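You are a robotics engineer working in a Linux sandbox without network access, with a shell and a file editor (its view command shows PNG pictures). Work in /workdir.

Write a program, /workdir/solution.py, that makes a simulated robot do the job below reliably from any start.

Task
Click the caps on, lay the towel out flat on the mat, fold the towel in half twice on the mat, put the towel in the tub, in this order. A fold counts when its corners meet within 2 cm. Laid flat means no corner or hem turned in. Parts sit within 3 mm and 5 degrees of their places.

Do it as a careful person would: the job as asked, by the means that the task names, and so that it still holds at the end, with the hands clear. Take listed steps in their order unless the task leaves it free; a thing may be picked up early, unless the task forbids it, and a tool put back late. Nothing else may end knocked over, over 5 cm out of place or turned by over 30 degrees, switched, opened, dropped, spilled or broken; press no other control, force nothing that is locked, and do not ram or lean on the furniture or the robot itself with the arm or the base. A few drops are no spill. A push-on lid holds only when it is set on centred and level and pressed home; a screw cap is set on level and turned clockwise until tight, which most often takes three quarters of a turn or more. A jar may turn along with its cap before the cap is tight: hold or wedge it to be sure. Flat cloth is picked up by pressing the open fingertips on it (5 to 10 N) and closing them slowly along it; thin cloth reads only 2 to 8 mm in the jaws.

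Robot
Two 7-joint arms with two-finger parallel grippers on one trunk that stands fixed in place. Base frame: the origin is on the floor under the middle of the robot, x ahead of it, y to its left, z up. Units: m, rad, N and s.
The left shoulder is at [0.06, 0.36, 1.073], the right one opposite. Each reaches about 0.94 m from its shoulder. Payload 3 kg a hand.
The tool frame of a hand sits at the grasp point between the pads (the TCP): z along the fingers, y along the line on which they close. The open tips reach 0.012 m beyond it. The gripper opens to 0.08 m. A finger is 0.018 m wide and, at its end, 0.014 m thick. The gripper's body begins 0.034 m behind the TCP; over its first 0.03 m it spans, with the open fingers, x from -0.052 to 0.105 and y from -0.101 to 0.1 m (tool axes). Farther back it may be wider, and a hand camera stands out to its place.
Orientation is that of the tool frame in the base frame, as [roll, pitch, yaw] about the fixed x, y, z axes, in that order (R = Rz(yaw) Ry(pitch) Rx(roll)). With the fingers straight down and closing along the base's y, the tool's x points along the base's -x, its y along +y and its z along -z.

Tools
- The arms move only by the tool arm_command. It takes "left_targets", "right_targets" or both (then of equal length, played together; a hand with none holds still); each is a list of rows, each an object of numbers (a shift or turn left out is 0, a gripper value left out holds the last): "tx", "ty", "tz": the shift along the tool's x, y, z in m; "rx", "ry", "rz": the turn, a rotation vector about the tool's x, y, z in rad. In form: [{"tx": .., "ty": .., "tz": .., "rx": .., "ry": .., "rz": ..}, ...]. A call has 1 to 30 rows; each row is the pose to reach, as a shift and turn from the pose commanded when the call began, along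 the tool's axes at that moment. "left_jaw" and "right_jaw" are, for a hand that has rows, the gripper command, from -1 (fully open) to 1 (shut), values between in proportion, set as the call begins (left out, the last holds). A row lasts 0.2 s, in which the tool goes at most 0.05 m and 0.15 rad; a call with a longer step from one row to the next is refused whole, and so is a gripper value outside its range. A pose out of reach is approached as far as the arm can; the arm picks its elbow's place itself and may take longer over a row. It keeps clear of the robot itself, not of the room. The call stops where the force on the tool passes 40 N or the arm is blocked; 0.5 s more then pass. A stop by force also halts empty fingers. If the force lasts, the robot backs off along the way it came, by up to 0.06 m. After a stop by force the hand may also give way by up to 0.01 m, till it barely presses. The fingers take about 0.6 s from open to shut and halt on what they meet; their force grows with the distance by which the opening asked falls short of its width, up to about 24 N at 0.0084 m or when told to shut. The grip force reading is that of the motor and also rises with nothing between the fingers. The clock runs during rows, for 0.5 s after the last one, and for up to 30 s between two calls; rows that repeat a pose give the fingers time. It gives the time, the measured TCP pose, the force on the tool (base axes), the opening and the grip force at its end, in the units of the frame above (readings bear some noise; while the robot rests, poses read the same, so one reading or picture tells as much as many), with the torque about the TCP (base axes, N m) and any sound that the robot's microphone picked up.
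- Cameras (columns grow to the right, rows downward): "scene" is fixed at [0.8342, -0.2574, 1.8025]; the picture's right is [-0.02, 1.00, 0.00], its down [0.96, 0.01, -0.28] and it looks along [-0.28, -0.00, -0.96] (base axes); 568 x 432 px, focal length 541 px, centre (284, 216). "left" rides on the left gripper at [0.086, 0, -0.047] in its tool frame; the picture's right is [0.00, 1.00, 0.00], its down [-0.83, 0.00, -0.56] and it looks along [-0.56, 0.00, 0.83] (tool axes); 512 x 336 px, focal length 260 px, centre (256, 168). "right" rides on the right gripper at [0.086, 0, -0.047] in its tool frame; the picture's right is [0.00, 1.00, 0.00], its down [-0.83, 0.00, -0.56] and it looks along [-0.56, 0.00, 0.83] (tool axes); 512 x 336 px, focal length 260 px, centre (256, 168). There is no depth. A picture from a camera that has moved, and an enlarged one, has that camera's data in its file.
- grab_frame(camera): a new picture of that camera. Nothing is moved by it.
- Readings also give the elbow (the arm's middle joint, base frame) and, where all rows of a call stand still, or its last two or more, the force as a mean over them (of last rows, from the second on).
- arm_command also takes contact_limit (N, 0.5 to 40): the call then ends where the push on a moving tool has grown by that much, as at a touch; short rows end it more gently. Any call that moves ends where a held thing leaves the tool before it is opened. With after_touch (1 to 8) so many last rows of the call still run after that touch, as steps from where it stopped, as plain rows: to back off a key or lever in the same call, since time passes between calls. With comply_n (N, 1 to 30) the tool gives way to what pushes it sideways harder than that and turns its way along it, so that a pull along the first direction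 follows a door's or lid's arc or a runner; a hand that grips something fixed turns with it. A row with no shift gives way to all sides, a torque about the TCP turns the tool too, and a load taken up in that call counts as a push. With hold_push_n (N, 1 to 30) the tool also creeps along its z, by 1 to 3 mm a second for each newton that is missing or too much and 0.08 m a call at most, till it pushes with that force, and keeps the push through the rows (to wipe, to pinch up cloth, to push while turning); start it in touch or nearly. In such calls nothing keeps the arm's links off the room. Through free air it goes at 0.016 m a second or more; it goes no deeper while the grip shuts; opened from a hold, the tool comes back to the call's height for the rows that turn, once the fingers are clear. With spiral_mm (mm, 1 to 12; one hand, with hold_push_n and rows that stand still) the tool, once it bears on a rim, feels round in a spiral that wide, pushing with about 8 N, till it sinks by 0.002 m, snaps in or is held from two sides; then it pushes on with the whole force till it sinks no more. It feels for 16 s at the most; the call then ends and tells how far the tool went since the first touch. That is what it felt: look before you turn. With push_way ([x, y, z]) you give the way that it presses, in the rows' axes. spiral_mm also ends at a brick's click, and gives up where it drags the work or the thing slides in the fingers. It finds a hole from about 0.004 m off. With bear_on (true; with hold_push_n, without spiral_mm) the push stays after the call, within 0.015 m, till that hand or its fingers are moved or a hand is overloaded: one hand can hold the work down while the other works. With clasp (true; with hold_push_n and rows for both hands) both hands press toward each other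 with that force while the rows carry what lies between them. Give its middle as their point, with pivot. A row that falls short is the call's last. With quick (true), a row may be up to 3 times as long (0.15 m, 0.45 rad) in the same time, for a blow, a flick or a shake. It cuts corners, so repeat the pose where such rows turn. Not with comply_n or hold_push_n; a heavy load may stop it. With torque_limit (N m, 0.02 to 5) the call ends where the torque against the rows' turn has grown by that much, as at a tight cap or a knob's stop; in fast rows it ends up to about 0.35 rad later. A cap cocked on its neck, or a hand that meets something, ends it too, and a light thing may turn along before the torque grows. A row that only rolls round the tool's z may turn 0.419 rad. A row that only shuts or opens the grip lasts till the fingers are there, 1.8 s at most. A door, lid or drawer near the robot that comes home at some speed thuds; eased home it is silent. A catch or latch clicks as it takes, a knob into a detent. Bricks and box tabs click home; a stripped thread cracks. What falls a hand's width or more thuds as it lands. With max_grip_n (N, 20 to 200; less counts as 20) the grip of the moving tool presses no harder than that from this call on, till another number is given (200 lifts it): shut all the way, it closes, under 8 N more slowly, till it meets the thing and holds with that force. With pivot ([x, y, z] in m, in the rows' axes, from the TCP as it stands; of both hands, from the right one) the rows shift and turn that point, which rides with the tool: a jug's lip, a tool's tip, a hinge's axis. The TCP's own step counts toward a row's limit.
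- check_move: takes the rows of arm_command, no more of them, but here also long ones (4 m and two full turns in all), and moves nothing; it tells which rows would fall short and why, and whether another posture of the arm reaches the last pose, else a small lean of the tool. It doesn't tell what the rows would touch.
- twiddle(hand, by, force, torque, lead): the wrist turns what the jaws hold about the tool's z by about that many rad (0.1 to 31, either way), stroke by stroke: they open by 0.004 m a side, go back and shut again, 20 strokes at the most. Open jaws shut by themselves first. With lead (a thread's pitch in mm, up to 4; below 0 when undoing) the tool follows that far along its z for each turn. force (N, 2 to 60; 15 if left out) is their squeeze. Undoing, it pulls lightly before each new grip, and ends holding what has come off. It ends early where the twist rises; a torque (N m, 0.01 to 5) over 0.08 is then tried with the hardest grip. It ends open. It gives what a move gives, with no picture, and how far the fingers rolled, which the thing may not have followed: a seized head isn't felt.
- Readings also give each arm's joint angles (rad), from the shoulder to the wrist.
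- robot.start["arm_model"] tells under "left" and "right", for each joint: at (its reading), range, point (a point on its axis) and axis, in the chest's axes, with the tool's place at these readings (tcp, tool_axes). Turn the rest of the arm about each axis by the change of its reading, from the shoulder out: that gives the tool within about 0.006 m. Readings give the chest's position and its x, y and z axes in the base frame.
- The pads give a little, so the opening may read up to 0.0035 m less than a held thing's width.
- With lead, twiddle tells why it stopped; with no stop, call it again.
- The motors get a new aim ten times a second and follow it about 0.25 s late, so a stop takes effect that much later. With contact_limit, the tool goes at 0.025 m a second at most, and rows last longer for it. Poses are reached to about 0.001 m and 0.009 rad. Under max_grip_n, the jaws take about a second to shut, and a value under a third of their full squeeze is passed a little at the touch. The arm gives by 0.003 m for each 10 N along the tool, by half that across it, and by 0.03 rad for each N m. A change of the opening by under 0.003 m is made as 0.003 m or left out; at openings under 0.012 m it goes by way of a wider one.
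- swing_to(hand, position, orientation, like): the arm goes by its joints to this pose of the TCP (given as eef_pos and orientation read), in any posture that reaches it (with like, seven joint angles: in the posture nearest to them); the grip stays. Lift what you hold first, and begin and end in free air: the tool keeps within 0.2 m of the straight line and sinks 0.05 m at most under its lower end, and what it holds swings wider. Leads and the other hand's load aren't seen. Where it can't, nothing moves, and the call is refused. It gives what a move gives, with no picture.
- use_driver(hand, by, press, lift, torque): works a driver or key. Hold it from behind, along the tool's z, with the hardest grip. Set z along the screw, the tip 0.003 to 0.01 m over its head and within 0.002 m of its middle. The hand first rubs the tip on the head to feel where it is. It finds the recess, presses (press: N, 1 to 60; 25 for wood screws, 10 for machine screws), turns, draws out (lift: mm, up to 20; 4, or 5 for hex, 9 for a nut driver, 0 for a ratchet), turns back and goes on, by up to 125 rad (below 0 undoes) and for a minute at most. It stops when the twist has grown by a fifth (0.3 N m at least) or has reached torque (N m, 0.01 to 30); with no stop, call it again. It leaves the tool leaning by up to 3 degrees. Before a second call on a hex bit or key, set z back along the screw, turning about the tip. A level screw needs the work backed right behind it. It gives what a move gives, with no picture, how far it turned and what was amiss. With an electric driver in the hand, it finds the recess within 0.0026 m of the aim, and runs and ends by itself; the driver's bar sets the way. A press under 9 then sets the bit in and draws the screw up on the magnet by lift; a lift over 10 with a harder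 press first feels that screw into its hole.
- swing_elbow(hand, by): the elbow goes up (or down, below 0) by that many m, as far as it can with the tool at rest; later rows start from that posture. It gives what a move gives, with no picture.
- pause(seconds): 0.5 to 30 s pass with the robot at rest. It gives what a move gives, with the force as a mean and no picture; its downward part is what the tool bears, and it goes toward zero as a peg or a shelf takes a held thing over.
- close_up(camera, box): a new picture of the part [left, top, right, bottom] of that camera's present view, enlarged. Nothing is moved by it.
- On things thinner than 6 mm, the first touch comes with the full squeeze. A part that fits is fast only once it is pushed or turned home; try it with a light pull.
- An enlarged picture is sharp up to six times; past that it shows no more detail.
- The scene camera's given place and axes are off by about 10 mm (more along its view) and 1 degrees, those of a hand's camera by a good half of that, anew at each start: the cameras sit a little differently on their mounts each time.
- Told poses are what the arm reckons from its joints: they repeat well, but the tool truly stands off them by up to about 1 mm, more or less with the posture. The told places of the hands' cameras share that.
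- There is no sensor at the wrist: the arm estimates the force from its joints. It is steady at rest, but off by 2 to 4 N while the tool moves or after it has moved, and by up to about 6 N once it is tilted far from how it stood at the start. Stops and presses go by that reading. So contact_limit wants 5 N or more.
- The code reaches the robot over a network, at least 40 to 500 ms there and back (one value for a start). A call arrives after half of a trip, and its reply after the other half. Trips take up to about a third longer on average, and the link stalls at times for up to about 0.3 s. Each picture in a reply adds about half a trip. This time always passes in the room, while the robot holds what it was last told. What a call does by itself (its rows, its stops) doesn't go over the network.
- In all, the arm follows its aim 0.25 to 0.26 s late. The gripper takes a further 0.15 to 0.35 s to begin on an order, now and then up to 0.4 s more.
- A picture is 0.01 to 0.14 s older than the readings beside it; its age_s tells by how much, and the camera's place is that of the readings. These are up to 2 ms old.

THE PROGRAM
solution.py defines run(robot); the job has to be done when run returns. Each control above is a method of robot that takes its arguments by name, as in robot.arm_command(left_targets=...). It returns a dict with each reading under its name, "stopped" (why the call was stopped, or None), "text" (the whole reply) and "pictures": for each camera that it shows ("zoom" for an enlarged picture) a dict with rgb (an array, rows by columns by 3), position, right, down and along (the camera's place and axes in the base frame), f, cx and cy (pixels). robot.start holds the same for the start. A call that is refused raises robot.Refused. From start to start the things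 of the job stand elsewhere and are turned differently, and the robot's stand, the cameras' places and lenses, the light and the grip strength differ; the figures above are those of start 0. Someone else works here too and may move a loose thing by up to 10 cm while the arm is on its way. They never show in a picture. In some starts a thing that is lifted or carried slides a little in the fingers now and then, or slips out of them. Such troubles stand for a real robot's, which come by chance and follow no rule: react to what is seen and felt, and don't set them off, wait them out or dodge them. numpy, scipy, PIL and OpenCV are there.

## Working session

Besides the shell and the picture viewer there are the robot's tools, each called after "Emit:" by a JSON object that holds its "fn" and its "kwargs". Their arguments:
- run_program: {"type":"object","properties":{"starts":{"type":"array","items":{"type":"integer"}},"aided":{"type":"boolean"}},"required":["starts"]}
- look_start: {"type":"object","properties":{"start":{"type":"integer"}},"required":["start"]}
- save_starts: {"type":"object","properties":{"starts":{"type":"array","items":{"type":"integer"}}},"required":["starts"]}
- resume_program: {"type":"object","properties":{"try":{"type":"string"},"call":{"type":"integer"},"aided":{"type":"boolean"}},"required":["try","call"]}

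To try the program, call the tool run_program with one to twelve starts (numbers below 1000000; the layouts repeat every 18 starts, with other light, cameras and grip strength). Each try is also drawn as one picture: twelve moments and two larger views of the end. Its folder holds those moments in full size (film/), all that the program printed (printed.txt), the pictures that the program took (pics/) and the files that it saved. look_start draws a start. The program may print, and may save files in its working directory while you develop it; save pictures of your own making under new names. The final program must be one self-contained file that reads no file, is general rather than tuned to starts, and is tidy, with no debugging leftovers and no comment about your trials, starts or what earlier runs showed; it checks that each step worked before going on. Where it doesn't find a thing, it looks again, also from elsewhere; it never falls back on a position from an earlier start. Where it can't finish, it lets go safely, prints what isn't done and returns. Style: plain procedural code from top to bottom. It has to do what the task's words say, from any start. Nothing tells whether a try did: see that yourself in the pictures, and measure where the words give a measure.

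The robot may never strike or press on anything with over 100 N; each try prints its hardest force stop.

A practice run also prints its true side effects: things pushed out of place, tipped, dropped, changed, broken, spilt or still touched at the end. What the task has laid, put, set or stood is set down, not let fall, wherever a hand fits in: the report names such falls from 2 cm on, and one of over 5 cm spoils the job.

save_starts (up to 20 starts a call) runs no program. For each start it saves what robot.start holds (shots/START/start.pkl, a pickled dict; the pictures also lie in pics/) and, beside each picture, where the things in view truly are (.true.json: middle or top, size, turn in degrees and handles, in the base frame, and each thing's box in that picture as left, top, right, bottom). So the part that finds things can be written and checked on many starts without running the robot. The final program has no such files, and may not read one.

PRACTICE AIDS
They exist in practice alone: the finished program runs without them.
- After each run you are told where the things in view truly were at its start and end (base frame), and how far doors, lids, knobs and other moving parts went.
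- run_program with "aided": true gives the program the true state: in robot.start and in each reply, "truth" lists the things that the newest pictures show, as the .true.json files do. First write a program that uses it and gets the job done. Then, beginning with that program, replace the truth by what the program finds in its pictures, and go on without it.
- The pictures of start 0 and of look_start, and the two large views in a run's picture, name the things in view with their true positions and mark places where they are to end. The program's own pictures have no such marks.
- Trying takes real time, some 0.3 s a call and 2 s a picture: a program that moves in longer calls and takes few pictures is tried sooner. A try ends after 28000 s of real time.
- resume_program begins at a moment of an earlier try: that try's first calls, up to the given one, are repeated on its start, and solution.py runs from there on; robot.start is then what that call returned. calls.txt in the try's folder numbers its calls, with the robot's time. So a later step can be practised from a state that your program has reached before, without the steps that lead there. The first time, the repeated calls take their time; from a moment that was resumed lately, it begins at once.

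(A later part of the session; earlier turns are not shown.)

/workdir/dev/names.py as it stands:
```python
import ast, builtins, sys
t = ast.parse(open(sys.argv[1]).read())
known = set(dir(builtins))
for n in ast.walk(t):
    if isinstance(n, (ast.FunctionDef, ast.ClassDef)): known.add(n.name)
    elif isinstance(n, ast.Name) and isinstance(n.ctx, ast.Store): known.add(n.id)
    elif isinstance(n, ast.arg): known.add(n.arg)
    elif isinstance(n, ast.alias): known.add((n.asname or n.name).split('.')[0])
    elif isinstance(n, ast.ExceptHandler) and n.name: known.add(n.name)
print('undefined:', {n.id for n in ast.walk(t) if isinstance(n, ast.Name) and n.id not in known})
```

```bash
cd /workdir && ls && ls src dev && wc -l solution.py src/*.py && awk 'length>120' solution.py | wc -l && cat dev/final.py && cat dev/dry3.py
```

```text
__pycache__
cache
dev
pics
runs
shots
solution.py
src
start0
dev:
a_base_geo.py
brief.py
c_cloth_v1.py
c_cloth_v10.py
c_cloth_v11.py
c_cloth_v12.py
c_cloth_v13.py
c_cloth_v14.py
c_cloth_v15.py
c_cloth_v16.py
c_cloth_v2.py
c_cloth_v3.py
c_cloth_v4.py
c_cloth_v5.py
c_cloth_v6.py
c_cloth_v7.py
c_cloth_v8.py
c_cloth_v9.py
cache.py
cm.py
crop.py
crop2.py
cz.py
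d_fold_v1.py
d_fold_v10.py
d_fold_v11.py
d_fold_v12.py
d_fold_v2.py
d_fold_v3.py
d_fold_v4.py
d_fold_v5.py
d_fold_v6.py
d_fold_v7.py
d_fold_v8.py
d_fold_v9.py
dev.py
dry.py
dry2.py
dry3.py
e0.py
e1.py
e2.py
e3.py
e4.py
e5.py
f1.py
f2.py
fake.py
final.py
fl.py
fs.py
grid.py
hc.py
heaps.py
heaps2.py
heaps3.py
heaps4.py
keys.py
kin.py
lc.py
lg.py
lib0.py
logp.py
mk.sh
mont.py
names.py
notes.sh
off.py
off2.py
sq.py
st.py
sub.py
t1.py
t10.py
t11.py
t12.py
t13.py
t14.py
t15.py
t16.py
t17.py
t18.py
t19.py
t2.py
t20.py
t21.py
t22.py
t23.py
t24.py
t25.py
t26.py
t27.py
t28.py
t29.py
t3.py
t30.py
t31.py
t32.py
t33.py
t4.py
t40.py
t41.py
t42.py
t43.py
t44.py
t5.py
t50.py
t6.py
t7.py
t8.py
t9.py
t_kin.py
viz.py
w1.py
w2.py
w3.py
w4.py
w5.py
w6.py
w7.py
x1.py
x10.py
x11.py
x12.py
x13.py
x14.py
x15.py
x2.py
x3.py
x4.py
x5.py
x6.py
x7.py
x8.py
x9.py
y1.py
y2.py
y3.py
y4.py
z1.py
z2.py
z3.py
z4.py
z5.py
z6.py
z7.py
z8.py
z9.py
zc.py
zm.py

src:
a_base.py
b_caps.py
c_cloth.py
d_fold.py
  1862 solution.py
   520 src/a_base.py
   267 src/b_caps.py
   786 src/c_cloth.py
   337 src/d_fold.py
  3772 total
49
"Build the final program: the sources without their development statements."
import ast, glob, sys
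DEV = {'say', 'show', 'meet', 'snap', 'dump', 'hem_dump', 'keep', 'own', 'true_offset', 'true_offset2', 'peek'}
text = ''.join(open(f).read() for f in sorted(glob.glob('/workdir/src/[a-y]_*.py')))
def is_dev(s):
    if isinstance(s, ast.Expr) and isinstance(s.value, ast.Call) and getattr(s.value.func, 'id', None) in DEV: return True
    return isinstance(s, (ast.If, ast.For)) and not s.orelse and all(map(is_dev, s.body))
drop, stay = set(), set()
def walk(node):
    for s in ast.iter_child_nodes(node):
        if isinstance(s, ast.stmt) and is_dev(s): drop.update(range(s.lineno, s.end_lineno + 1))
        else:
            if isinstance(s, ast.stmt): stay.add(s.lineno)
            walk(s)
walk(ast.parse(text))
assert not drop & stay, [text.splitlines()[i - 1] for i in drop & stay]
out = ''.join(l for i, l in enumerate(text.splitlines(True), 1) if i not in drop)
compile(out, 'solution.py', 'exec')
open(sys.argv[1] if len(sys.argv) > 1 else '/workdir/solution.py', 'w').write(out)
print(len(out.splitlines()), 'lines; longest', max(map(len, out.splitlines())))
import os, sys, shutil, time
sys.path.insert(0, '/workdir/dev'); from fake import *
shutil.rmtree('/tmp/dry', ignore_errors=True); os.makedirs('/tmp/dry'); os.chdir('/tmp/dry')
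exec(open('/workdir/solution.py').read())
s = int(sys.argv[1]); R = Fake(globals(), s); quick_begin(R); true_things(); W.towel = W.head = W.mat.copy(); W.deadline = 1e9; W.force = True; W.again = False; SCOOP = SCOOPS[0]
see_tub()
R.poly = np.array([[-0.16, -0.147], [0.09, -0.147], [0.133, -0.104], [0.133, 0.147], [-0.16, 0.147]]); print(smooth_out(see_towel())[1])
R.poly = box(-0.15, 0.0, -0.035, 0.115); W.towel = W.mat + [-0.07, 0.04]; print(put_in_tub(see_folded()))
shake_out()
print(open('notes.txt').read()[-1800:])
```

```bash
cd /workdir && sed -n 1,520p src/a_base.py
```

```text
"""Click the port caps on, lay the towel flat on the mat, fold it twice and put it in the tub.

A hand's pose is [x, y, z, yaw, lean_x, lean_y]: the TCP, the turn about the vertical (0: closing
along y, camera on the robot's side) and how far the fingers lean toward +x and +y (rad).
"""
import itertools
from types import SimpleNamespace

import cv2
import numpy as np
from scipy.optimize import least_squares
from scipy.spatial.transform import Rotation

TABLE = 0.74
MAT_TOP = 0.741
MAT_SIDE = 0.36
TIP = 0.012                     # the fingertips reach this far beyond the TCP
SIDES = ("left", "right")
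OTHER = {"left": "right", "right": "left"}
INWARD = {"left": -1, "right": 1}
CHEST = np.array([0.0, 0.0, 1.073])
SHOULDER = {side: CHEST + [0.06, -0.36 * INWARD[side], 0.0] for side in SIDES}
FINGERS_DOWN = np.diag([-1.0, 1.0, -1.0])

# The bench around the mat's middle, as boxes (x from, x to, y from, y to, top).
BENCH = np.array([
    [-2.0, 2.0, -1.0, -0.395, 3.0],         # wall
    [-0.35, 1.0, 0.555, 1.5, 0.88],         # side counter
    [-0.15, 0.6, 0.585, 1.5, 0.96],         # things on the counter
    [0.05, 0.6, 0.61, 1.5, 1.22],           # press
    [0.33, 0.7, -0.21, 0.21, 1.01],         # leaflet
    [0.22, 0.27, -0.165, -0.115, 0.815],    # filter bell
    [0.22, 0.29, -0.09, 0.06, 0.78],        # filter base
    [0.245, 0.265, -0.025, -0.005, 0.867],  # its stem
    [0.22, 0.25, 0.085, 0.115, 0.79],       # new screen
    [0.235, 0.265, 0.145, 0.175, 0.79],     # burnt screen
    [0.26, 0.30, 0.20, 0.24, 0.751],        # screen retainer
    [0.135, 0.225, -0.33, -0.21, 0.77],     # scrap tray
])

W = SimpleNamespace()           # the robot, its last readings and what has been found so far


class Unfinished(Exception):
    """A step could not be done."""


# ---------------------------------------------------------------- geometry

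def unit(v):
    v = np.asarray(v, float)
    return v / max(np.linalg.norm(v), 1e-9)


def heading(v):
    return float(np.arctan2(v[1], v[0]))


def toward(angle):
    return np.array([np.cos(angle), np.sin(angle)])


def left_of(v):
    return np.array([-v[1], v[0]])


def wrap(angle, period=2 * np.pi):
    return (angle + period / 2) % period - period / 2


def pose_at(xy, z, yaw=0.0, lean=(0.0, 0.0)):
    return np.array([xy[0], xy[1], z, yaw, lean[0], lean[1]], float)


def raised(pose, by):
    return pose + [0, 0, by, 0, 0, 0]


def axes_of(pose):
    """The tool's axes at a pose, or at each of several."""
    pose = np.asarray(pose)
    lean = Rotation.from_rotvec(pose[..., [5, 4, 3]] * [1, -1, 0])
    return (lean * Rotation.from_rotvec(pose[..., 3:4] * [0, 0, 1])).as_matrix() @ FINGERS_DOWN


# ---------------------------------------------------------------- room for the arms

def arm_frames(side, joints):
    """For rows of joint angles: a point on each joint's axis, the axes, the TCP and the tool's axes."""
    model = W.robot.start["arm_model"][side]
    turn, shift = np.tile(np.eye(3), (len(joints), 1, 1)), np.tile(CHEST, (len(joints), 1))
    points, axes = [], []
    for angle, point, axis in zip((joints - model["at"]).T, model["point"], model["axis"]):
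        points.append(turn @ point + shift)
        axes.append(turn @ axis)
        cross = np.cross(np.eye(3), axis)
        angle = angle[:, None, None]
        turn = turn @ (np.eye(3) + np.sin(angle) * cross + (1 - np.cos(angle)) * (cross @ cross))
        shift = points[-1] - turn @ point
    return (np.stack(points, 1), np.stack(axes, 1), turn @ model["tcp"] + shift,
            turn @ np.transpose(model["tool_axes"]))


def posture(side, poses, tuck=0.0):
    """Joint angles for poses, with the elbow up and `tuck` m inward, and how far each falls short."""
    poses = np.atleast_2d(poses)
    wanted, limits = axes_of(poses), np.array(W.robot.start["arm_model"][side]["range"])
    out = poses[:, :2] - 0.207 * wanted[:, :2, 2] - SHOULDER[side][:2]
    bearing = np.arctan2(out[:, 1], out[:, 0])
    inward = INWARD[side] * np.c_[-np.sin(bearing), np.cos(bearing), 0 * bearing]
    joints = np.tile([8 * tuck, 0.4, -8 * tuck, 2.0, 0.0, 0.8, 0.0], (len(poses), 1))
    joints[:, 0] += INWARD[side] * bearing
    joints[:, 6] += INWARD[side] * (bearing - poses[:, 3])
    easy = np.diag([0, 0, 0.002, 0, 0.004, 0, 0])
    for _ in range(16):
        points, axes, tcp, tool = arm_frames(side, joints)
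        miss = np.c_[poses[:, :3] - tcp, 0.15 * np.cross(tool, wanted, axis=1).sum(2)]
        elbow = np.cross(axes, points[:, 3:4] - points) @ inward[..., None] * (np.arange(7) < 3)[:, None]
        slopes = np.concatenate([np.cross(axes, tcp[:, None] - points), 0.3 * axes, 0.06 * elbow,
                                 np.broadcast_to(easy, (len(poses), 7, 7))], 2)
        errors = np.c_[miss, 0.06 * (tuck - ((points[:, 3] - SHOULDER[side]) * inward).sum(1)), -joints @ easy]
        change = np.linalg.solve(slopes @ slopes.transpose(0, 2, 1) + 2e-5 * np.eye(7), slopes @ errors[..., None])[..., 0]
        joints = joints + change / np.maximum(1, abs(change).max(1, keepdims=True) / 0.4)
        joints = np.clip(joints, limits[:, 0] + [0.1, 0.1, 0.1, 0.55, 0.1, 0.1, 0.1], limits[:, 1] - 0.06)
    return joints, np.linalg.norm(miss, axis=1)


def followed(side, joints, start, end):
    """The postures that the arm passes on a straight way, and how far it falls short at the end."""
    limits = np.array(W.robot.start["arm_model"][side]["range"])
    steps = 2 + int(np.linalg.norm(end[:3] - start[:3]) / 0.02 + np.linalg.norm(end[3:] - start[3:]) / 0.1)
    poses, path = np.linspace(start, end, steps), []
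    for position, wanted in zip(poses[:, :3], axes_of(poses)):
        for _ in range(3):
            points, axes, tcp, tool = (part[0] for part in arm_frames(side, joints[None]))
            miss = np.r_[position - tcp, 0.5 * np.cross(tool, wanted, axis=0).sum(1)]
            free = (joints > limits[:, 0]) & (joints < limits[:, 1])
            slopes = np.c_[np.cross(axes, tcp - points), axes] * np.where(free, 1, 0.1)[:, None]
            change = slopes @ np.linalg.solve(slopes.T @ slopes + 1e-4 * np.eye(6), miss)
            joints = np.clip(joints + change * np.where(free, 1, 0.1), limits[:, 0], limits[:, 1])
        path.append(joints)
    return np.array(path), float(np.linalg.norm(miss * [1, 1, 1, 0.2, 0.2, 0.2]))


def hand_balls(gap):
    """Balls (x, y, z, radius) in tool axes that cover the hand; the last six are the fingers."""
    balls = [(x, y, z, 0.008) for x in (-0.018, 0.018) for y in np.linspace(-0.093, 0.093, 11)
             for z in (-0.042, -0.09)]
    balls += [(-0.044, y, z, 0.008) for y in (-0.01, 0.01) for z in (-0.046, -0.07)]
    balls += [(0.09, 0, -0.054, 0.02), (0.055, 0, -0.068, 0.012), (0, 0, -0.13, 0.048)]
    balls += [(0, way * (gap / 2 + out), z, 0.009) for way in (-1, 1)
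              for out, z in ((0.006, 0.002), (0.008, -0.012), (0.016, -0.027))]
    return np.array(balls)


def arm_balls(side, joints, gap):
    """For rows of joint angles, the centres and radii of balls that cover the links and the hand."""
    points, axes, tcp, tool = arm_frames(side, joints)
    elbow, wrist, forearm, along = points[:, 3], points[:, 5], INWARD[side] * axes[:, 4], tool[..., 2]
    across = -INWARD[side] * np.cross(along, tcp - wrist) / 0.088
    links = [(tcp - 0.207 * along, 0.05), (tcp - 0.257 * along, 0.048), (wrist, 0.06),
             (wrist + 0.075 * across, 0.055), (wrist - 0.12 * forearm + 0.07 * across, 0.04),
             (wrist - 0.24 * forearm, 0.065), (elbow + 0.065 * axes[:, 3], 0.065),
             (elbow - 0.065 * axes[:, 3], 0.065)]
    hand = hand_balls(gap)
    centres = np.concatenate([np.stack([centre for centre, _ in links], 1),
                              tcp[:, None] + hand[:, :3] @ tool.transpose(0, 2, 1)], 1)
    return centres, np.r_[[radius + 0.01 for _, radius in links], hand[:, 3]]


def box_gap(centres, radii, boxes):
    """For each set of balls, the least distance to boxes that stand up from the floor."""
    p = centres[..., None, :]
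    d = np.stack([np.maximum(boxes[:, 0] - p[..., 0], p[..., 0] - boxes[:, 1]),
                  np.maximum(boxes[:, 2] - p[..., 1], p[..., 1] - boxes[:, 3]),
                  p[..., 2] - boxes[:, 4]], -1)
    outside = np.linalg.norm(np.maximum(d, 0), axis=-1) + np.minimum(d.max(-1), 0)
    return (outside - radii[:, None]).min((-1, -2))


def clearance(side, joints, gap=0.0, things=None):
    """For rows of joint angles, the arm's least distance from the bench and the things on it."""
    centres, radii = arm_balls(side, joints, gap)
    gaps = [box_gap(centres - [*W.mat, 0], radii, BENCH), (centres[..., 2] - radii)[:, :-6].min(1) - TABLE + 0.004]
    for middle, yaw, boxes in W.things.values() if things is None else things:
        turn = Rotation.from_rotvec([0, 0, yaw]).as_matrix()
        gaps.append(box_gap((centres - [*middle, 0]) @ turn, radii, boxes))
    return np.min(gaps, 0)


def room(side, poses, gap=0.0, things=None, tuck=0.0):
    """The clearance at each pose; below zero also where the pose is out of reach."""
    joints, miss = posture(side, poses, tuck)
    return np.where(miss < 0.001, clearance(side, joints, gap, things), -0.01 - miss)


def room_between(joints):
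    """The least distance between the two arms, for rows of joint angles ({side: rows})."""
    (a, a_radii), (b, b_radii) = (arm_balls(side, np.atleast_2d(joints[side]), 0.05) for side in SIDES)
    return (np.linalg.norm(a[:, :, None] - b[:, None], axis=-1) - a_radii[:, None] - b_radii).min((1, 2))


def way_room(ways, starts):
    """The least room that the arms have on their ways ({side: poses}) from postures ({side: joints})."""
    paths, space = {side: joints_of(side) for side in SIDES}, 0.012
    for side, way in ways.items():
        path = [starts[side][None]]
        for start, end in zip(way, way[1:]):
            leg, miss = followed(side, path[-1][-1], start, end)
            path.append(leg[np.linspace(0, len(leg) - 1, 7, dtype=int)[1:]])
            space = min(space, 0.012 - 3 * max(miss - 0.002, 0))
        paths[side] = np.vstack(path)
        space = min(space, clearance(side, paths[side], 0.03).min())
    return min(space, room_between(paths).min())


def within_reach(side, pose):
    """The pose, leaned away from the shoulder or toward it as far as is needed to reach it."""
    distance = np.linalg.norm(pose[:3] - SHOULDER[side])
    if 0.37 < distance < 0.55:
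        return pose
    out = unit(pose[:2] - SHOULDER[side][:2]) * (1.2 if distance > 0.5 else -0.5)
    leaned = pose + np.outer(np.linspace(0, 1, 25), [0, 0, 0, 0, *out])
    return leaned[np.maximum(posture(side, leaned)[1], 0.0008).argmin()]


# ---------------------------------------------------------------- motion

def call(control, **arguments):
    reply = getattr(W.robot, control)(**arguments)
    W.now.update(reply)
    W.snaps += "snap" in reply.get("heard", "")
    return reply


def measured(side):
    axes = Rotation.from_euler("xyz", W.now[side + "_orientation"]).as_matrix()
    return np.array(W.now[side + "_eef_pos"]), axes


def joints_of(side):
    return np.array(W.now[side + "_joint angles"])


def pose_of(side):
    position, axes = measured(side)
    lean = unit(axes[:2, 2]) * np.arccos(np.clip(-axes[2, 2], -1, 1))
    upright = axes_of(pose_at((0, 0), 0, 0, lean)) @ FINGERS_DOWN
    yaw = heading(-(upright.T @ axes)[:, 0])
    guess = heading(position - SHOULDER[side]) - INWARD[side] * joints_of(side)[6]
    return np.array([*position, guess + wrap(yaw - guess), *lean])


def opening(side):
    return W.now[side + "_finger_gap"]


def jaw_value(gap):
    return float(np.clip(1 - gap / 0.04, -1, 1))


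def row_to(origin, pose):
    position, axes = origin
    shift = axes.T @ (pose[:3] - position)
    turn = Rotation.from_matrix(axes.T @ axes_of(pose)).as_rotvec()
    return dict(zip(("tx", "ty", "tz", "rx", "ry", "rz"), map(float, (*shift, *turn))))


def move(ways, step=0.045, gaps=None, rest=0, **options):
    """Take hands through their poses together ({side: poses}); returns why it stopped, if it did."""
    ways = {side: np.vstack([pose_of(side), poses]) for side, poses in ways.items()}
    legs = np.diff(np.stack(list(ways.values())), axis=1)
    cost = np.maximum(np.linalg.norm(legs[..., :3], axis=-1) / step,
                      np.linalg.norm(legs[..., 3:], axis=-1) / 0.13).max(0) + 1e-6
    knots = np.r_[0, np.cumsum(cost)]
    times = np.linspace(0, knots[-1], int(np.ceil(knots[-1])) + 1)[1:]
    times = np.r_[times, [knots[-1]] * rest]
    paths = {side: np.stack([np.interp(times, knots, column) for column in way.T], 1)
             for side, way in ways.items()}
    origins = {side: measured(side) for side in ways}
    options.update({side + "_jaw": jaw_value(gap) for side, gap in (gaps or {}).items()})
    for first in range(0, len(times), 30):
        part = {side: path[first:first + 30] for side, path in paths.items()}
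        rows = {side + "_targets": [row_to(origins[side], pose) for pose in part[side]] for side in ways}
        stopped = call("arm_command", **rows, **options)["stopped"]
        if stopped:
            return stopped
        origins = {side: (part[side][-1, :3], axes_of(part[side][-1])) for side in ways}
    return None


def stand(sides, rows=1, gap=None, **options):
    """Keep hands where they are for some rows, with a new opening if one is given."""
    for side in sides:
        options[side + "_targets"] = [{"tz": 0.0}] * rows
        if gap is not None:
            options[side + "_jaw"] = jaw_value(gap)
    return call("arm_command", **options)


def swing(side, pose, joints):
    """Take a hand to a pose by its joints, so that the arm ends in a known posture; if need be, a little further out first."""
    for out in (0.0, 0.04, 0.08):
        aim = within_reach(side, pose + pose_at((out, 0.0), 0.0)) if out else pose
        angles = Rotation.from_matrix(axes_of(aim)).as_euler("xyz")
        try:
            call("swing_to", hand=side, position=aim[:3].tolist(), orientation=angles.tolist(), like=joints.tolist())
        except W.robot.Refused:
            say('REFUSED', out)
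            continue
        if not out:
            return
        break
    move({side: pose})


def travel(side, goal, gap=None, height=0.90, tuck=0.0, above=0.0):
    """Take a hand to a pose, or to a point `above` it, by a way that is clear of the room and the other arm."""
    here, hover, ways = pose_of(side), raised(goal, above), []
    arrived = followed(side, posture(side, goal, tuck)[0][0], goal, hover)[0][-1]
    for lift, inset in ((0, 0), (0, 0.05), (0.03, 0.05), (0.03, 0.1), (0.08, 0.1), (0.15, 0.15)):
        ends, legs, short = [], [], 0.0
        for pose, joints in ((here, joints_of(side)), (hover, arrived)):
            end = pose.copy()
            if end[2] < height + lift + 0.03 * bool(inset):
                end[:3] = *(end[:2] + inset * unit(W.mat + [-0.05, 0] - end[:2])), max(end[2], height + lift)
                end = within_reach(side, end)
            leg, miss = followed(side, joints, pose, end)
            ends, legs, short = ends + [end], legs + [leg], max(short, miss - 0.002)
        path = np.vstack([legs[0][1:], np.linspace(legs[0][-1], legs[1][-1], 16), legs[1][:0:-1]])
        crossing = slice(len(legs[0]), len(legs[0]) + 14)
        space = min(clearance(side, path[crossing], 0.06).min(), clearance(side, path).min() + 0.012, 0.012,
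                    room_between({side: path, OTHER[side]: joints_of(OTHER[side])}).min() + 0.02) - 3 * short
        ways.append((space, ends, legs[1][-1]))
        if space == 0.012:
            break
    space, ends, joints = max(ways, key=lambda way: way[0])
    if space < 0.008: say('tight way', space)
    if np.linalg.norm(ends[0] - here) > 0.005:
        move({side: ends[0]})
    swing(side, ends[1], joints)
    if gap is not None or np.linalg.norm(ends[1] - hover) > 0.001:
        move({side: hover}, gaps=None if gap is None else {side: gap})


def parking(side):
    """A pose from which the arm hides nothing on the mat and leaves the other arm its room."""
    if side == "left":
        return pose_at((0.38, W.mat[1] + 0.56), 1.08, -np.pi / 2)
    return pose_at((0.44, min(W.mat[1] - 0.22, -0.37)), 1.02)


def holds_cloth(side):
    return 0.0011 < opening(side) < 0.022


def park(*sides):
    """Take hands out of the way, unless they hold the towel."""
    for side in sides:
        if not holds_cloth(side) and np.linalg.norm(pose_of(side)[:3] - parking(side)[:3]) > 0.01:
            travel(side, parking(side))


# ---------------------------------------------------------------- cameras

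def colour_cast(rgb):
    """The tint that a camera gives to the grey things which fill most of its view."""
    pixels = cv2.blur(rgb.astype(np.float32), (5, 5))[::4, ::4].reshape(-1, 3)
    pixels = pixels[(pixels.min(1) > 50) & (pixels.max(1) < 245)]
    tints, cast = pixels / pixels.mean(1, keepdims=True), np.ones(3, np.float32)
    for spread in (0.16, 0.08, 0.04):
        grey = abs(tints - cast).max(1) < spread
        if grey.sum() > 100:
            cast = np.median(tints[grey], 0)
    return cast


def corrected(picture, camera, error=None):
    """A picture with its camera's true place, from the error of the mount (turn, shift)."""
    error = W.error[camera] if error is None else error
    axes = np.stack([picture["right"], picture["down"], picture["along"]], 1)
    return SimpleNamespace(rgb=picture["rgb"], told=picture, camera=camera, f=picture["f"],
                           centre=np.array([picture["cx"], picture["cy"]]) - 0.5,
                           eye=picture["position"] + axes @ error[3:],
                           axes=axes @ cv2.Rodrigues(np.array(error[:3], float))[0])


def look(camera):
    return corrected(call("grab_frame", camera=camera)["pictures"][camera], camera)


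def expected_view(side, position, axes):
    """The camera of a hand whose tool is at this position, with these axes."""
    start = W.robot.start
    view = corrected(start["pictures"][side], side)
    turn = axes @ Rotation.from_euler("xyz", start[side + "_orientation"]).as_matrix().T
    view.eye, view.axes = position + turn @ (view.eye - start[side + "_eef_pos"]), turn @ view.axes
    return view


def close_look(camera, points, margin):
    """An enlarged picture of the part of a hand camera's view that holds the points."""
    view = expected_view(camera, *measured(camera))
    pixels, size = project(view, points), np.array(view.rgb.shape[1::-1])
    low = np.clip(pixels.min(0) - margin, 0, size - 40)
    high = np.clip(pixels.max(0) + margin, low + 40, size)
    reply = call("close_up", camera=camera, box=[int(v) for v in (*low, *high)])
    return corrected(reply["pictures"]["zoom"], camera)


def project(view, points):
    local = (np.asarray(points, float) - view.eye) @ view.axes
    return view.centre + view.f * local[..., :2] / np.maximum(local[..., 2:], 1e-3)


def on_plane(view, pixels, z):
    flat = (np.asarray(pixels, float) - view.centre) / view.f
    rays = np.concatenate([flat, np.ones_like(flat[..., :1])], -1) @ view.axes.T
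    return view.eye[:2] + rays[..., :2] * (z - view.eye[2]) / np.minimum(rays[..., 2:], -1e-3)


def from_above(view, image, corner, size, z, cell):
    """An image of the view laid onto the plane at z: rows run along x, columns along y."""
    x, y = np.meshgrid(*(corner[i] + np.arange(0, size[i], cell) for i in (0, 1)), indexing="ij")
    pixels = project(view, np.stack([x, y, np.full_like(x, z)], -1)).astype(np.float32)
    return cv2.remap(image, pixels[..., 0], pixels[..., 1], cv2.INTER_LINEAR)


def channels(view):
    smooth = cv2.GaussianBlur(view.rgb.astype(np.float32), (0, 0), 0.7) / W.cast[view.camera]
    return smooth[..., 0], smooth[..., 1], smooth[..., 2]


def contours_of(mask, least=0):
    found = cv2.findContours(mask.astype(np.uint8), cv2.RETR_EXTERNAL, cv2.CHAIN_APPROX_NONE)[0]
    return sorted((c[:, 0] for c in found if cv2.contourArea(c) > least), key=cv2.contourArea, reverse=True)


def looking(side, target, yaw, distance, slant):
    """The pose from which the hand's camera sees a point, looking `slant` off the vertical."""
    pose = pose_at(target, 0, yaw, (slant - 0.597) * toward(yaw))
    sight = np.r_[np.sin(slant) * toward(yaw), -np.cos(slant)]
    pose[:3] = np.r_[target[:2], TABLE] - distance * sight - axes_of(pose) @ [0.086, 0, -0.047]
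    return within_reach(side, pose)


# ---------------------------------------------------------------- the mat, and the cameras' true places

def greenness(view):
    r, g, b = channels(view)
    return np.where(g > 0.93 * b, (g - r) / (g + r + 10), 0).astype(np.float32)


def rough_mat(views):
    """The middle of the square that holds the most green, or None."""
    corner, cell = np.array([0.1, -1.0]), 0.004
    green = np.max([from_above(view, greenness(view), corner, (1.0, 1.6), MAT_TOP, cell) > 0.16
                    for view in views], 0)
    cover = cv2.blur(green.astype(np.float32), (int(MAT_SIDE / cell),) * 2, borderType=cv2.BORDER_CONSTANT)
    if cover.max() < 0.4:
        return None
    return corner + cell * np.argwhere(cover > cover.max() - 0.01).mean(0)


def mat_edge(view):
    """Pixels on the outline of the mat."""
    r, g, _ = channels(view)
    excess = (g - r) * cv2.dilate(np.uint8(greenness(view) > 0.16), np.ones((5, 5)))
    plateau = cv2.dilate(cv2.blur(excess, (3, 3)), np.ones((9, 9)))
    outline = contours_of(cv2.resize(excess - 0.5 * plateau, None, fx=2, fy=2) > 0)[0][::6] / 2 - 0.25
    inside = (outline > 2).all(1) & (outline < np.array(view.rgb.shape[1::-1]) - 3).all(1)
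    return outline[inside]


def fit_cameras(views):
    """Fit the mat's place, the hand cameras' mounts and the blur of edges to the mat's outline."""
    edges = [(SIDES.index(view.camera), view.told, mat_edge(view)) for view in views]

    def misfit(x):
        parts = [x[2:3] / 0.002, x[3:15] / np.tile([0.02] * 3 + [0.01] * 3, 2) * 0.3]
        for index, told, pixels in edges:
            view = corrected(told, SIDES[index], x[3 + 6 * index:9 + 6 * index])
            points = on_plane(view, pixels, MAT_TOP)
            local = (points - x[:2]) @ np.array([toward(x[2]), left_of(toward(x[2]))]).T
            distance = np.hypot(np.linalg.norm(points - view.eye[:2], axis=1), view.eye[2] - MAT_TOP)
            parts.append((abs(local).max(1) - MAT_SIDE / 2) * view.f / distance + 100 * x[15])
        return np.concatenate(parts)

    x = np.r_[W.mat, 0, W.error["left"], W.error["right"], 0.005]
    for scale in (10, 3, 1, 0.5):
        x = least_squares(misfit, x, loss="cauchy", f_scale=scale, x_scale=0.01, max_nfev=25).x
    W.mat, W.error["left"], W.error["right"] = x[:2], x[3:9], x[9:15]
    return np.mean(abs(misfit(x)) < 1)


def find_mat():
    views = [corrected(W.robot.start["pictures"][name], name) for name in W.error]
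    W.mat = rough_mat(views)
    if W.mat is None:
        move({side: pose_at((0.42, SHOULDER[side][1] * 0.9), 1.12) for side in SIDES})
        W.mat = rough_mat([look(name) for name in W.error])
    if W.mat is None:
        raise Unfinished("the mat was not found")
    sights = {"left": [((-0.05, 0.06), -1.5, 0.40), ((-0.08, 0.08), -0.8, 0.36), ((-0.13, 0.14), 0.3, 0.2)],
              "right": [((-0.05, -0.03), 0.0, 0.42), ((-0.10, 0.02), 1.2, 0.30), ((-0.12, -0.13), -1.2, 0.2)]}
    views = []
    for side in SIDES:
        park(OTHER[side])
        for offset, yaw, distance in sights[side]:
            travel(side, looking(side, W.mat + offset, yaw, distance, 0.5))
            views.append(look(side))
    if fit_cameras(views) < 0.5:
        raise Unfinished("the mat's outline does not fit the pictures")


def begin(robot):
    W.robot, W.now, W.things, W.twist, W.snaps = robot, dict(robot.start), {}, {}, 0
    W.mat, W.done, W.leading, W.at_tip = None, 0, 0, {}
    W.error = {name: np.zeros(6) for name in ("scene", *SIDES)}
    W.cast = {name: colour_cast(robot.start["pictures"][name]["rgb"]) for name in W.error}
```

```bash
cd /workdir && cat src/d_fold.py; cat dev/fake.py | head -80; cat dev/mk.sh
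```

```text
# ---------------------------------------------------------------- folding

LEAN = 0.34                     # hands that work close together lean toward each other by this much
DRAG = 0.175                    # how far the hands go to draw the doubled towel out on the mat


def see_folded():
    """The outline of the folded towel, seen from straight above."""
    park("left")
    poses = np.array([looking("right", W.towel - [0.03, 0.0], yaw, 0.32, 0.05) for yaw in (np.pi, 0.0)])
    travel("right", poses[np.argmax(room("right", poses, 0.08) > 0.02)], 0.08)
    outline, whole = towel_in([towel_view("right")])
    return outline if whole else see_towel()


def size_of(outline):
    """The short and the long side of the smallest oblong round an outline, and the part of it that is filled."""
    short, long = sorted(cv2.minAreaRect(np.float32(outline))[1])
    return short, long, cover_of(outline) * TOWEL_SIDE ** 2 / (short * long)


def draw_back(height):
    """Lift both hands straight up, and then further up and apart, and open them."""
    here = {side: pose_of(side) for side in SIDES}
    move({side: [raised(pose, height), within_reach(side, pose + pose_at(0.04 * unit(pose[:2] - here[OTHER[side]][:2]), height + 0.04))]
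          for side, pose in here.items()}, step=0.02)
    set_jaws(SIDES, 0.05, 1)


def lay_doubled(ways, hung=4, gap=0.03):
    """Hang the towel by its crease (with the first poses), lay it down and open the fingers; tells whether that worked."""
    if not carry({side: way[1:hung] for side, way in ways.items()}, step=0.025, rest=2):
        return False
    meet('hung')
    if not carry({side: way[hung:] for side, way in ways.items()}, step=0.02):
        return False
    meet('laid')
    set_jaws(SIDES, gap, max_grip_n=200)
    return True


def first_fold_ways(grips, last):
    """From grips on both side hems up till the halves hang together (at the fourth pose), and down away from the robot."""
    left, right = (grips[side].pose[:2] for side in SIDES)
    middle, half, angle = (left + right) / 2, np.linalg.norm(left - right) / 2, wrap(heading(left - right) - np.pi / 2)
    first = last - [DRAG, 0.0]
    steps = [(middle, TOUCH + 0.06, 0), (middle, TOUCH + 0.13, 0), (first, TOUCH + 0.165, 1)]
    steps += [(xy, z, 1) for xy, z, _ in laying(first, last, 0.145)]
    return {side: [grip.pose] + [holding_pose(side, xy - INWARD[side] * half * toward(np.pi / 2 + angle * (1 - part)),
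                                              z + grip.pose[2] - TOUCH, grip.pose[3] - part * angle, (1 - part) * grip.pose[4:])
                                 for xy, z, part in steps]
            for side, grip in grips.items()}


def strip_x():
    """Where both hands have room to work on the middle of the doubled towel."""
    return max(W.mat[0] - 0.08, 0.46)


def strip_places():
    """Places where the hands can end the first fold with the towel clear of the manifold and within the left hand's reach."""
    middle, yaw, boxes = W.things["manifold"]
    turn = Rotation.from_rotvec([0, 0, yaw]).as_matrix()
    for spare, x, y in itertools.product((0.004, -0.02), strip_x() + np.array([0.06, 0.08, 0.1]),
                                         np.clip(W.mat[1] + [0.0, 0.016, 0.028], -0.33, W.mat[1] + 0.028)):
        edge = np.linspace([x - DRAG, y - 0.146, TABLE], [x + 0.02, y - 0.146, TABLE], 20) - [*middle, 0]
        if box_gap(edge @ turn, np.zeros(20), boxes) > spare:
            yield np.array([x, y])


def centre_on_hem(side, grip):
    """Shift a grip along its closing line, half way to the towel's middle as the camera of the hand above it sees that."""
    view, along, reach = look(side), left_of(toward(grip.pose[3])), np.arange(-0.17, 0.17, 0.0005)
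    pixels = project(view, np.c_[grip.pose[:2] + np.outer(reach, along), np.full(len(reach), MAT_TOP + 0.001)])
    cloth = reach[cv2.remap(np.float32(red(view)), np.float32(pixels[None]), None, cv2.INTER_LINEAR)[0] > 0.5]
    say('chord', side[0], len(cloth) and ((cloth[-1] - cloth[0]) * 1000, (cloth[-1] + cloth[0]) * 500 * np.sign(along[0])))
    if len(cloth) and 0.28 < cloth[-1] - cloth[0] < 0.305:
        grip.pose[:2] += (cloth[0] + cloth[-1]) / 4 * along
    true_offset(side, grip)


def first_fold(ends):
    """Lift the towel by the middle of its side hems and lay it down doubled; tells whether the hands did so."""
    for inset in (0.02, 0.035, 0.05):
        options = {side: hem_grips(side, (near + far) / 2 + inset * INWARD[side] * left_of(along), along)
                   for side, (near, far) in ends.items() for along in [unit(far - near)]}
        plan = plan_hands(options, strip_places(), first_fold_ways)
        say('fold plan', [len(o) for o in options.values()], plan and ([g.pose[3:] for g in plan[0].values()], plan[1]['right'], plan[2] - W.mat))
        if plan:
            break
    else:
        return False
    grips, tucks, last = plan
    go_above(grips, tucks, 0.12)
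    for side, grip in grips.items():
        centre_on_hem(side, grip)
    if not pinch_ridges(grips):
        let_go(*SIDES)
        return False
    W.towel = last - [0.06, 0.0]
    if not lay_doubled(first_fold_ways(grips, last)):
        return False
    move({side: pose_of(side) + pose_at((0.035, 0.0), 0.0) for side in SIDES}, step=0.015)      # tips the crease over
    draw_back(0.04)
    return True


def abreast(steps):
    """Ways of the hands, leaning toward each other, for steps of middle, height, span and the left one's bearing."""
    return {side: np.array([within_reach(side, pose_at(xy, z + 0.002, in_yaw_range(side, xy, heading(inward)), LEAN * inward))
                            for middle, z, span, angle in steps
                            for inward in [INWARD[side] * toward(angle)] for xy in [middle - inward * span / 2]])
            for side in SIDES}


def roomiest(choices):
    """The first of several pairs of ways on which the arms have room, or else the roomiest, and the elbows' tucks for it."""
    tried = []
    for ways in choices:
        for tucks in ((-0.06, -0.06), (-0.1, 0.0), (0.0, 0.0), (0.0, -0.1)):
            tucks = dict(zip(SIDES, tucks))
            tried.append((way_room(ways, {side: posture(side, ways[side][0], tucks[side])[0][0] for side in SIDES}), ways, tucks))
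            if tried[-1][0] > 0.002:
                say('room', len(tried), tried[-1][0])
                return ways, tucks
    say('NO ROOM', max(t[0] for t in tried))
    return max(tried, key=lambda choice: choice[0])[1:]


def second_fold_ways(near, far):
    """Ways from grips on the middle of the strip's hems and of its crease up (to the fourth pose), and down to the left."""
    span, angle = np.linalg.norm(near - far), heading(far - near) + np.pi
    middle = (near + far) / 2
    for x, back, end in itertools.product(strip_x() + np.array([0.0, -0.03, 0.03]), (0.125, 0.1, 0.075), (0.1, 0.078, 0.056)):
        first, last = np.array([x, middle[1] - back]), np.array([x, W.mat[1] + end])
        steps = [(middle, TOUCH + z, span, angle) for z in (0.0, 0.06, 0.13)] + [(first, TOUCH + 0.155, span, np.pi)]
        yield abreast(steps + [(xy, z, span, np.pi) for xy, z, _ in laying(first, last, 0.133)])


def hems_in(view, xy, ahead):
    """Where the lower hem lies, along a line through a point, and how far it sticks out from under the upper one."""
    along, found = np.arange(-0.025, 0.04, 0.00025), []
    for aside in np.linspace(-0.028, 0.028, 9):
        pixels = project(view, np.c_[xy + aside * left_of(ahead) + np.outer(along, ahead), np.full(len(along), MAT_TOP + 0.002)])
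        is_red, light = (cv2.remap(np.float32(image), np.float32(pixels[None]), None, cv2.INTER_LINEAR)[0]
                         for image in (red(view), channels(view)[1]))
        first = np.argmax(np.convolve(is_red, np.ones(8) / 8)[7:] > 0.9)
        dark = light[first:] < 0.7 * np.median(light[first:])
        bands = np.flatnonzero(dark[1:] & ~dark[:-1])
        found.append((along[first], 0.00025 * min([band for band in bands if band > 12], default=0)))
    lower, bare = np.transpose(found)
    return xy + np.median(lower) * ahead, np.percentile(bare, 25)


def bare_lower_hem(hem, ahead, overhang):
    """Push the middle of the upper hem back till the fingertips can bear on the lower one; returns where to pinch."""
    pose = within_reach("left", pose_at(hem, TOUCH + 0.002, heading(ahead), LEAN * ahead))
    park("right")
    travel("left", pose, RIDGE, 0.85, -0.06, 0.035)
    for attempt in range(4):
        view = close_look("left", [[*(hem + (x, y)), MAT_TOP] for x in (-0.04, 0.04) for y in (-0.04, 0.04)], 2)
        lower, bare = hems_in(view, hem, ahead)
        hem_dump(view); say('hems', (lower - hem) @ ahead, bare, overhang); meet('hems')
        if bare > 0.0088 or attempt == 3:
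            return lower + max(0.007, bare - 0.0035) * ahead
        push = pose_at((max(0.014 - bare, 0.007) + (0.0 if bare or attempt else overhang)) * ahead, 0.0)
        presses = pose + [pose_at(lower - hem + (bare + inset) * ahead, 0.0) for inset in (0.035, 0.027, 0.02, 0.014)]
        press = presses[np.argmax(np.r_[posture("left", presses[:-1] + push)[1] < 0.001, True])]
        move({"left": raised(press, 0.02)})
        bear_down({"left": press}, 0.0005)
        move({"left": pose_of("left") + push}, step=0.004)
        move({"left": [raised(pose_of("left"), 0.02), raised(pose, 0.035)]}, step=0.03)


def second_fold():
    """Pinch both layers of the strip across its middle and lay it down doubled again; tells whether the hands did so."""
    outline = see_folded()
    short, long, filled = size_of(outline)
    snap('strip', W.view, outline); say('STRIP', short, long, filled); meet('FOLD1'); dump('strip', outline)
    if not (0.135 < short < 0.159 and 0.275 < long < 0.315 and filled > 0.92):
        return False
    ends = named(frame_of(outline))
    middle, ahead = np.mean([*ends.values()], (0, 1)), -left_of(unit(ends["left"].mean(0) - ends["right"].mean(0)))
    middle = middle - 0.0065 * left_of(ahead)      # the half that comes to lie below falls short by about twice that
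    across = (outline - middle)[abs((outline - middle) @ left_of(ahead)) < 0.04] @ ahead
    hem, crease = np.median(across[across < 0]), np.median(across[across > 0])
    near = bare_lower_hem(middle + hem * ahead, ahead, np.clip(2 * (crease - hem - 0.148), 0.0, 0.012))
    ways, tucks = roomiest(second_fold_ways(near, middle + (crease - 0.008) * ahead))
    grips = {side: SimpleNamespace(pose=way[0], gap=RIDGE) for side, way in ways.items()}
    go_above(grips, tucks)
    true_offset2(grips)
    if not pinch_ridges(grips, 0.002, "left"):
        let_go(*SIDES)
        return False
    W.towel = (ways["left"][-1, :2] + ways["right"][-1, :2]) / 2 - [0.0, 0.06]
    if not lay_doubled(ways):
        return False
    say('release', *[pose_of(side)[:2] - W.mat for side in SIDES])
    draw_back(0.04)
    return True


# ---------------------------------------------------------------- into the tub

IN_TUB = TABLE + 0.008          # height of the folded towel in the tub
# How the hands bring the hanging towel over the tub's rim: how far beyond the tub's middle, and how high.
TUB_WAY = ((-0.135, 0.19), (-0.135, 0.16), (-0.125, 0.15), (-0.07, 0.135), (-0.03, 0.11), (0.0, 0.07), (0.025, 0.035),
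           (0.06, 0.012))


def tub_ways(near, far):
    """Ways from grips on the last crease up till the towel hangs before the tub (at the sixth pose), and over its rim into it."""
    tub, yaw, _ = W.things["tub"]
    span, angle, onward = np.linalg.norm(near - far), heading(far - near) + np.pi, toward(yaw + np.pi / 2)
    steps = [((near + far) / 2, TOUCH + z, span, angle) for z in (0.0, 0.08, 0.19)]
    return abreast(steps + [(tub + y * onward, TOUCH + z, span, np.pi + yaw) for y, z in TUB_WAY])


def gather_crease(poses, tucks, outward):
    """Set one finger of each hand on the folded towel and draw its crease up against it with the other.

    The hands follow their closing jaws, so that the finger on the towel does not drag the uppermost layer.
    """
    steps = {gap: {side: pose + pose_at(0.62 * max(gap - 0.006, 0.0) * outward, 0.001, 0.0, -0.1 * outward)
                   for side, pose in poses.items()} for gap in (0.034, 0.027, 0.02, 0.013, 0.0)}
    first = steps.pop(0.034)
    go_above({side: SimpleNamespace(pose=pose, gap=0.034) for side, pose in first.items()}, tucks)
    bear_down(first, 0.0)
    for gap, step in steps.items():
        for _ in range(2):
            if not move(step, step=0.003, gaps=dict.fromkeys(SIDES, gap), rest=1, max_grip_n=200 if gap else 20):
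                break
    set_jaws(SIDES, 0.0, max_grip_n=20)
    show('scooped', 'left'); show('scooped', 'right'); meet('scooped')
    return 0.0028 < opening("left") < 0.009 and 0.0028 < opening("right") < 0.015


def put_in_tub(outline):
    """Take the folded towel by both ends of its last crease and lay it into the tub; tells whether the hands did so."""
    for inset in (0.008, 0.005, 0.007, 0.004):
        near, far = named(frame_of(outline))["left"]
        ahead = unit(far - near)
        outward = left_of(ahead)
        near, far = near - 0.0225 * outward, far - 0.0225 * outward
        see_tub()
        ways, tucks = roomiest(tub_ways(near + inset * ahead, far - other * ahead) for other in (0.011, 0.007))
        if gather_crease({side: way[0] for side, way in ways.items()}, tucks, outward):
            if not lay_doubled(ways, 6, 0.02):
                return False
            W.towel = W.things["tub"][0]
            draw_back(0.07)
            return True
        set_jaws(SIDES, 0.03)
        draw_back(0.04)
        outline = see_folded()
        snap('regrip', W.view, outline); meet('REGRIP')
    return False


def lies_in_tub():
    """Look into the tub from straight above; tells whether the towel lies in there, still folded."""
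    park("right")
    see_tub()
    tub, yaw, _ = W.things["tub"]
    poses = np.array([looking("left", tub, turn, 0.34, 0.0) for turn in (-np.pi, -np.pi / 2, 0.0)])
    travel("left", poses[np.argmax(room("left", poses, 0.08) > 0.02)], 0.08)
    view = look("left")
    outline, _ = towel_in([bench_map(view, red(view), IN_TUB)])
    if outline is None:
        return False
    short, long, filled = size_of(outline)
    inside = abs((outline - tub) @ np.array([toward(yaw), toward(yaw + np.pi / 2)]).T).max() < 0.105
    snap('tub', view, outline); say('TUB', short, long, filled, inside); meet('TUB'); dump('TUB', outline)
    return inside and short > 0.125 and long < 0.175 and filled > 0.86


# ---------------------------------------------------------------- the job

PATIENCE = 1500                 # seconds for the towel
ONE_ROUND = 300                 # and for one more round of spreading and folding it


def fold_and_stow(ends):
    """Fold the flat towel twice and put it in the tub; tells whether all of that turned out well."""
    W.done = 2
    if not (first_fold(ends) and second_fold()):
        return False
    outline = see_folded()
    short, long, filled = size_of(outline)
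    snap('packet', W.view, outline); say('PACKET', short, long, filled); meet('FOLD2'); dump('FOLD2', outline); keep()
    spare = 0.01 * (W.now["t"] > W.deadline - ONE_ROUND)
    if not (short > 0.135 - spare and long < 0.1585 + spare and filled > 0.92 - 4 * spare):
        return False
    W.done = 3
    return put_in_tub(outline) and lies_in_tub()


def do_the_towel():
    """Spread the towel, fold it and put it away; where that turns out badly, shake it out and begin again."""
    see_tub()
    W.towel = W.head = W.mat + [0.12, 0.33]
    last = None
    while not fold_and_stow(spread_towel(last)):
        say('FAILED')
        if W.now["t"] > W.deadline - ONE_ROUND / 2:
            raise Unfinished("the towel did not come to lie neatly")
        W.done, last = 1, "one"
        shake_out()


def clear_hands():
    """Put down what the hands still hold and take them out of the way."""
    full = [side for side in SIDES if 0.0011 < opening(side) < 0.023]
    if W.mat is not None:
        if full:
            put_down(full)
        park("right", "left")


def run(robot):
    steps = ("click the caps on", "lay the towel out flat", "fold it twice", "put it in the tub")
    begin(robot)
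    try:
        find_mat()
        cap_the_ports()
        W.done, W.deadline = 1, W.now["t"] + PATIENCE
        do_the_towel()
        W.done = len(steps)
    except Exception as trouble:        # whatever has gone wrong, the hands still have to let go
        print(f"Stopped: {trouble}.")
    try:
        clear_hands()
    except robot.Refused as refusal:
        print(f"The hands could not be taken away: {refusal}.")
    print("The job is done." if W.done == len(steps) else f"Not done: {', '.join(steps[W.done:])}.")
# kinematic stand-in for the robot, to catch coding errors
import sys, os, pickle, numpy as np, cv2
from scipy.spatial.transform import Rotation as Rot
class Fake:
    class Refused(Exception): pass
    def __init__(self, G, s):
        self.G = G; self.start = pickle.load(open(f'/workdir/shots/{s}/start.pkl', 'rb')); self.now = {k: v for k, v in self.start.items() if k not in ('pictures', 'arm_model', 'truth')}
        self.poly = None; self.hook = lambda *a: None
    def pose(self, side): return np.array(self.now[side + '_eef_pos']), Rot.from_euler('xyz', self.now[side + '_orientation']).as_matrix()
    def put(self, side, p, R, like=None):
        old = self.G['pose_of'](side)
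        self.now[side + '_eef_pos'], self.now[side + '_orientation'] = list(p), list(Rot.from_matrix(R).as_euler('xyz'))
        if like is None:
            self.G['W'].now.update(self.now); like = self.G['followed'](side, np.array(self.now[side + '_joint angles']), old, self.G['pose_of'](side))[0][-1]
        self.now[side + '_joint angles'] = list(like)
    def reply(self, dt, **kw):
        self.now['t'] += dt; return {**self.now, 'stopped': None, 'heard': '', 'pictures': {}, **kw}
    def arm_command(self, **kw):
        n = 0
        for side in ('left', 'right'):
            rows = kw.get(side + '_targets')
            if not rows: continue
            n = len(rows); assert n <= 30
            V = np.array([[r.get(k, 0) for k in ('tx', 'ty', 'tz', 'rx', 'ry', 'rz')] for r in [{}] + rows])
            assert np.linalg.norm(np.diff(V[:, :3], axis=0), axis=1).max() < 0.0501, V
            assert (Rot.from_rotvec(V[:-1, 3:]).inv() * Rot.from_rotvec(V[1:, 3:])).magnitude().max() < 0.15
            p, R = self.pose(side); q = p + R @ V[-1, :3]; q[2] = max(q[2], 0.754)
            self.put(side, q, R @ Rot.from_rotvec(V[-1, 3:]).as_matrix())
            if side + '_jaw' in kw:
                g = (1 - kw[side + '_jaw']) * 0.04; self.now[side + '_finger_gap'] = g if g > 0 else 0.0035 * (q[2] < 0.765)
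        self.hook(self, kw)
        return self.reply(0.5 + 0.2 * n)
    def swing_to(self, hand, position, orientation, like):
        self.put(hand, position, Rot.from_euler('xyz', orientation).as_matrix(), like); return self.reply(3)
    def picture(self, camera, box=None):
        G = self.G; W = G['W']; v = G['expected_view'](camera, *self.pose(camera)); f, c, size = v.f, v.centre + 0.5, (512, 336)
        if box: k = 512 / (box[2] - box[0]); f, c, size = f * k, (c - box[:2]) * k, (512, int(k * (box[3] - box[1])))
        v.f, v.centre = f, c - 0.5
        px = np.stack(np.meshgrid(np.arange(size[0]), np.arange(size[1])), -1)
        P = G['on_plane'](v, px, 0.742) - W.mat; im = np.full((*px.shape[:2], 3), 150, np.uint8)
        im[abs(P).max(-1) < 0.18] = (70, 130, 90)
        T = G['on_plane'](v, px, 0.79) - W.mat
        im[(abs(P - [-0.1, 0.325]).max(-1) < 0.1) | (abs(T - [-0.1, 0.325]).max(-1) < 0.1)] = (60, 100, 190)
        if self.poly is not None:
            ins = np.ones(px.shape[:2], bool); Q = np.array(self.poly)
            for a, b in zip(Q, np.roll(Q, -1, 0)): ins &= (P - a) @ G['left_of'](b - a) > 0
            im[ins] = (200, 80, 70)
        e = W.error[camera]; axes = v.axes @ cv2.Rodrigues(np.array(e[:3], float))[0].T
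        return dict(rgb=im, position=v.eye - axes @ e[3:], right=axes[:, 0], down=axes[:, 1], along=axes[:, 2], f=f, cx=c[0], cy=c[1])
    def grab_frame(self, camera): return self.reply(0.4, pictures={camera: self.picture(camera)})
    def close_up(self, camera, box): return self.reply(0.4, pictures={'zoom': self.picture(camera, np.array(box).tolist())})
def box(x0, x1, y0, y1): return np.array([[x0, y0], [x1, y0], [x1, y1], [x0, y1]])
#!/bin/bash
cd /workdir; rm -rf dev/lock*; cat src/[a-y]_*.py dev/dev.py "$@" > solution.py; python3 -m py_compile solution.py; date
python3 dev/names.py solution.py
```

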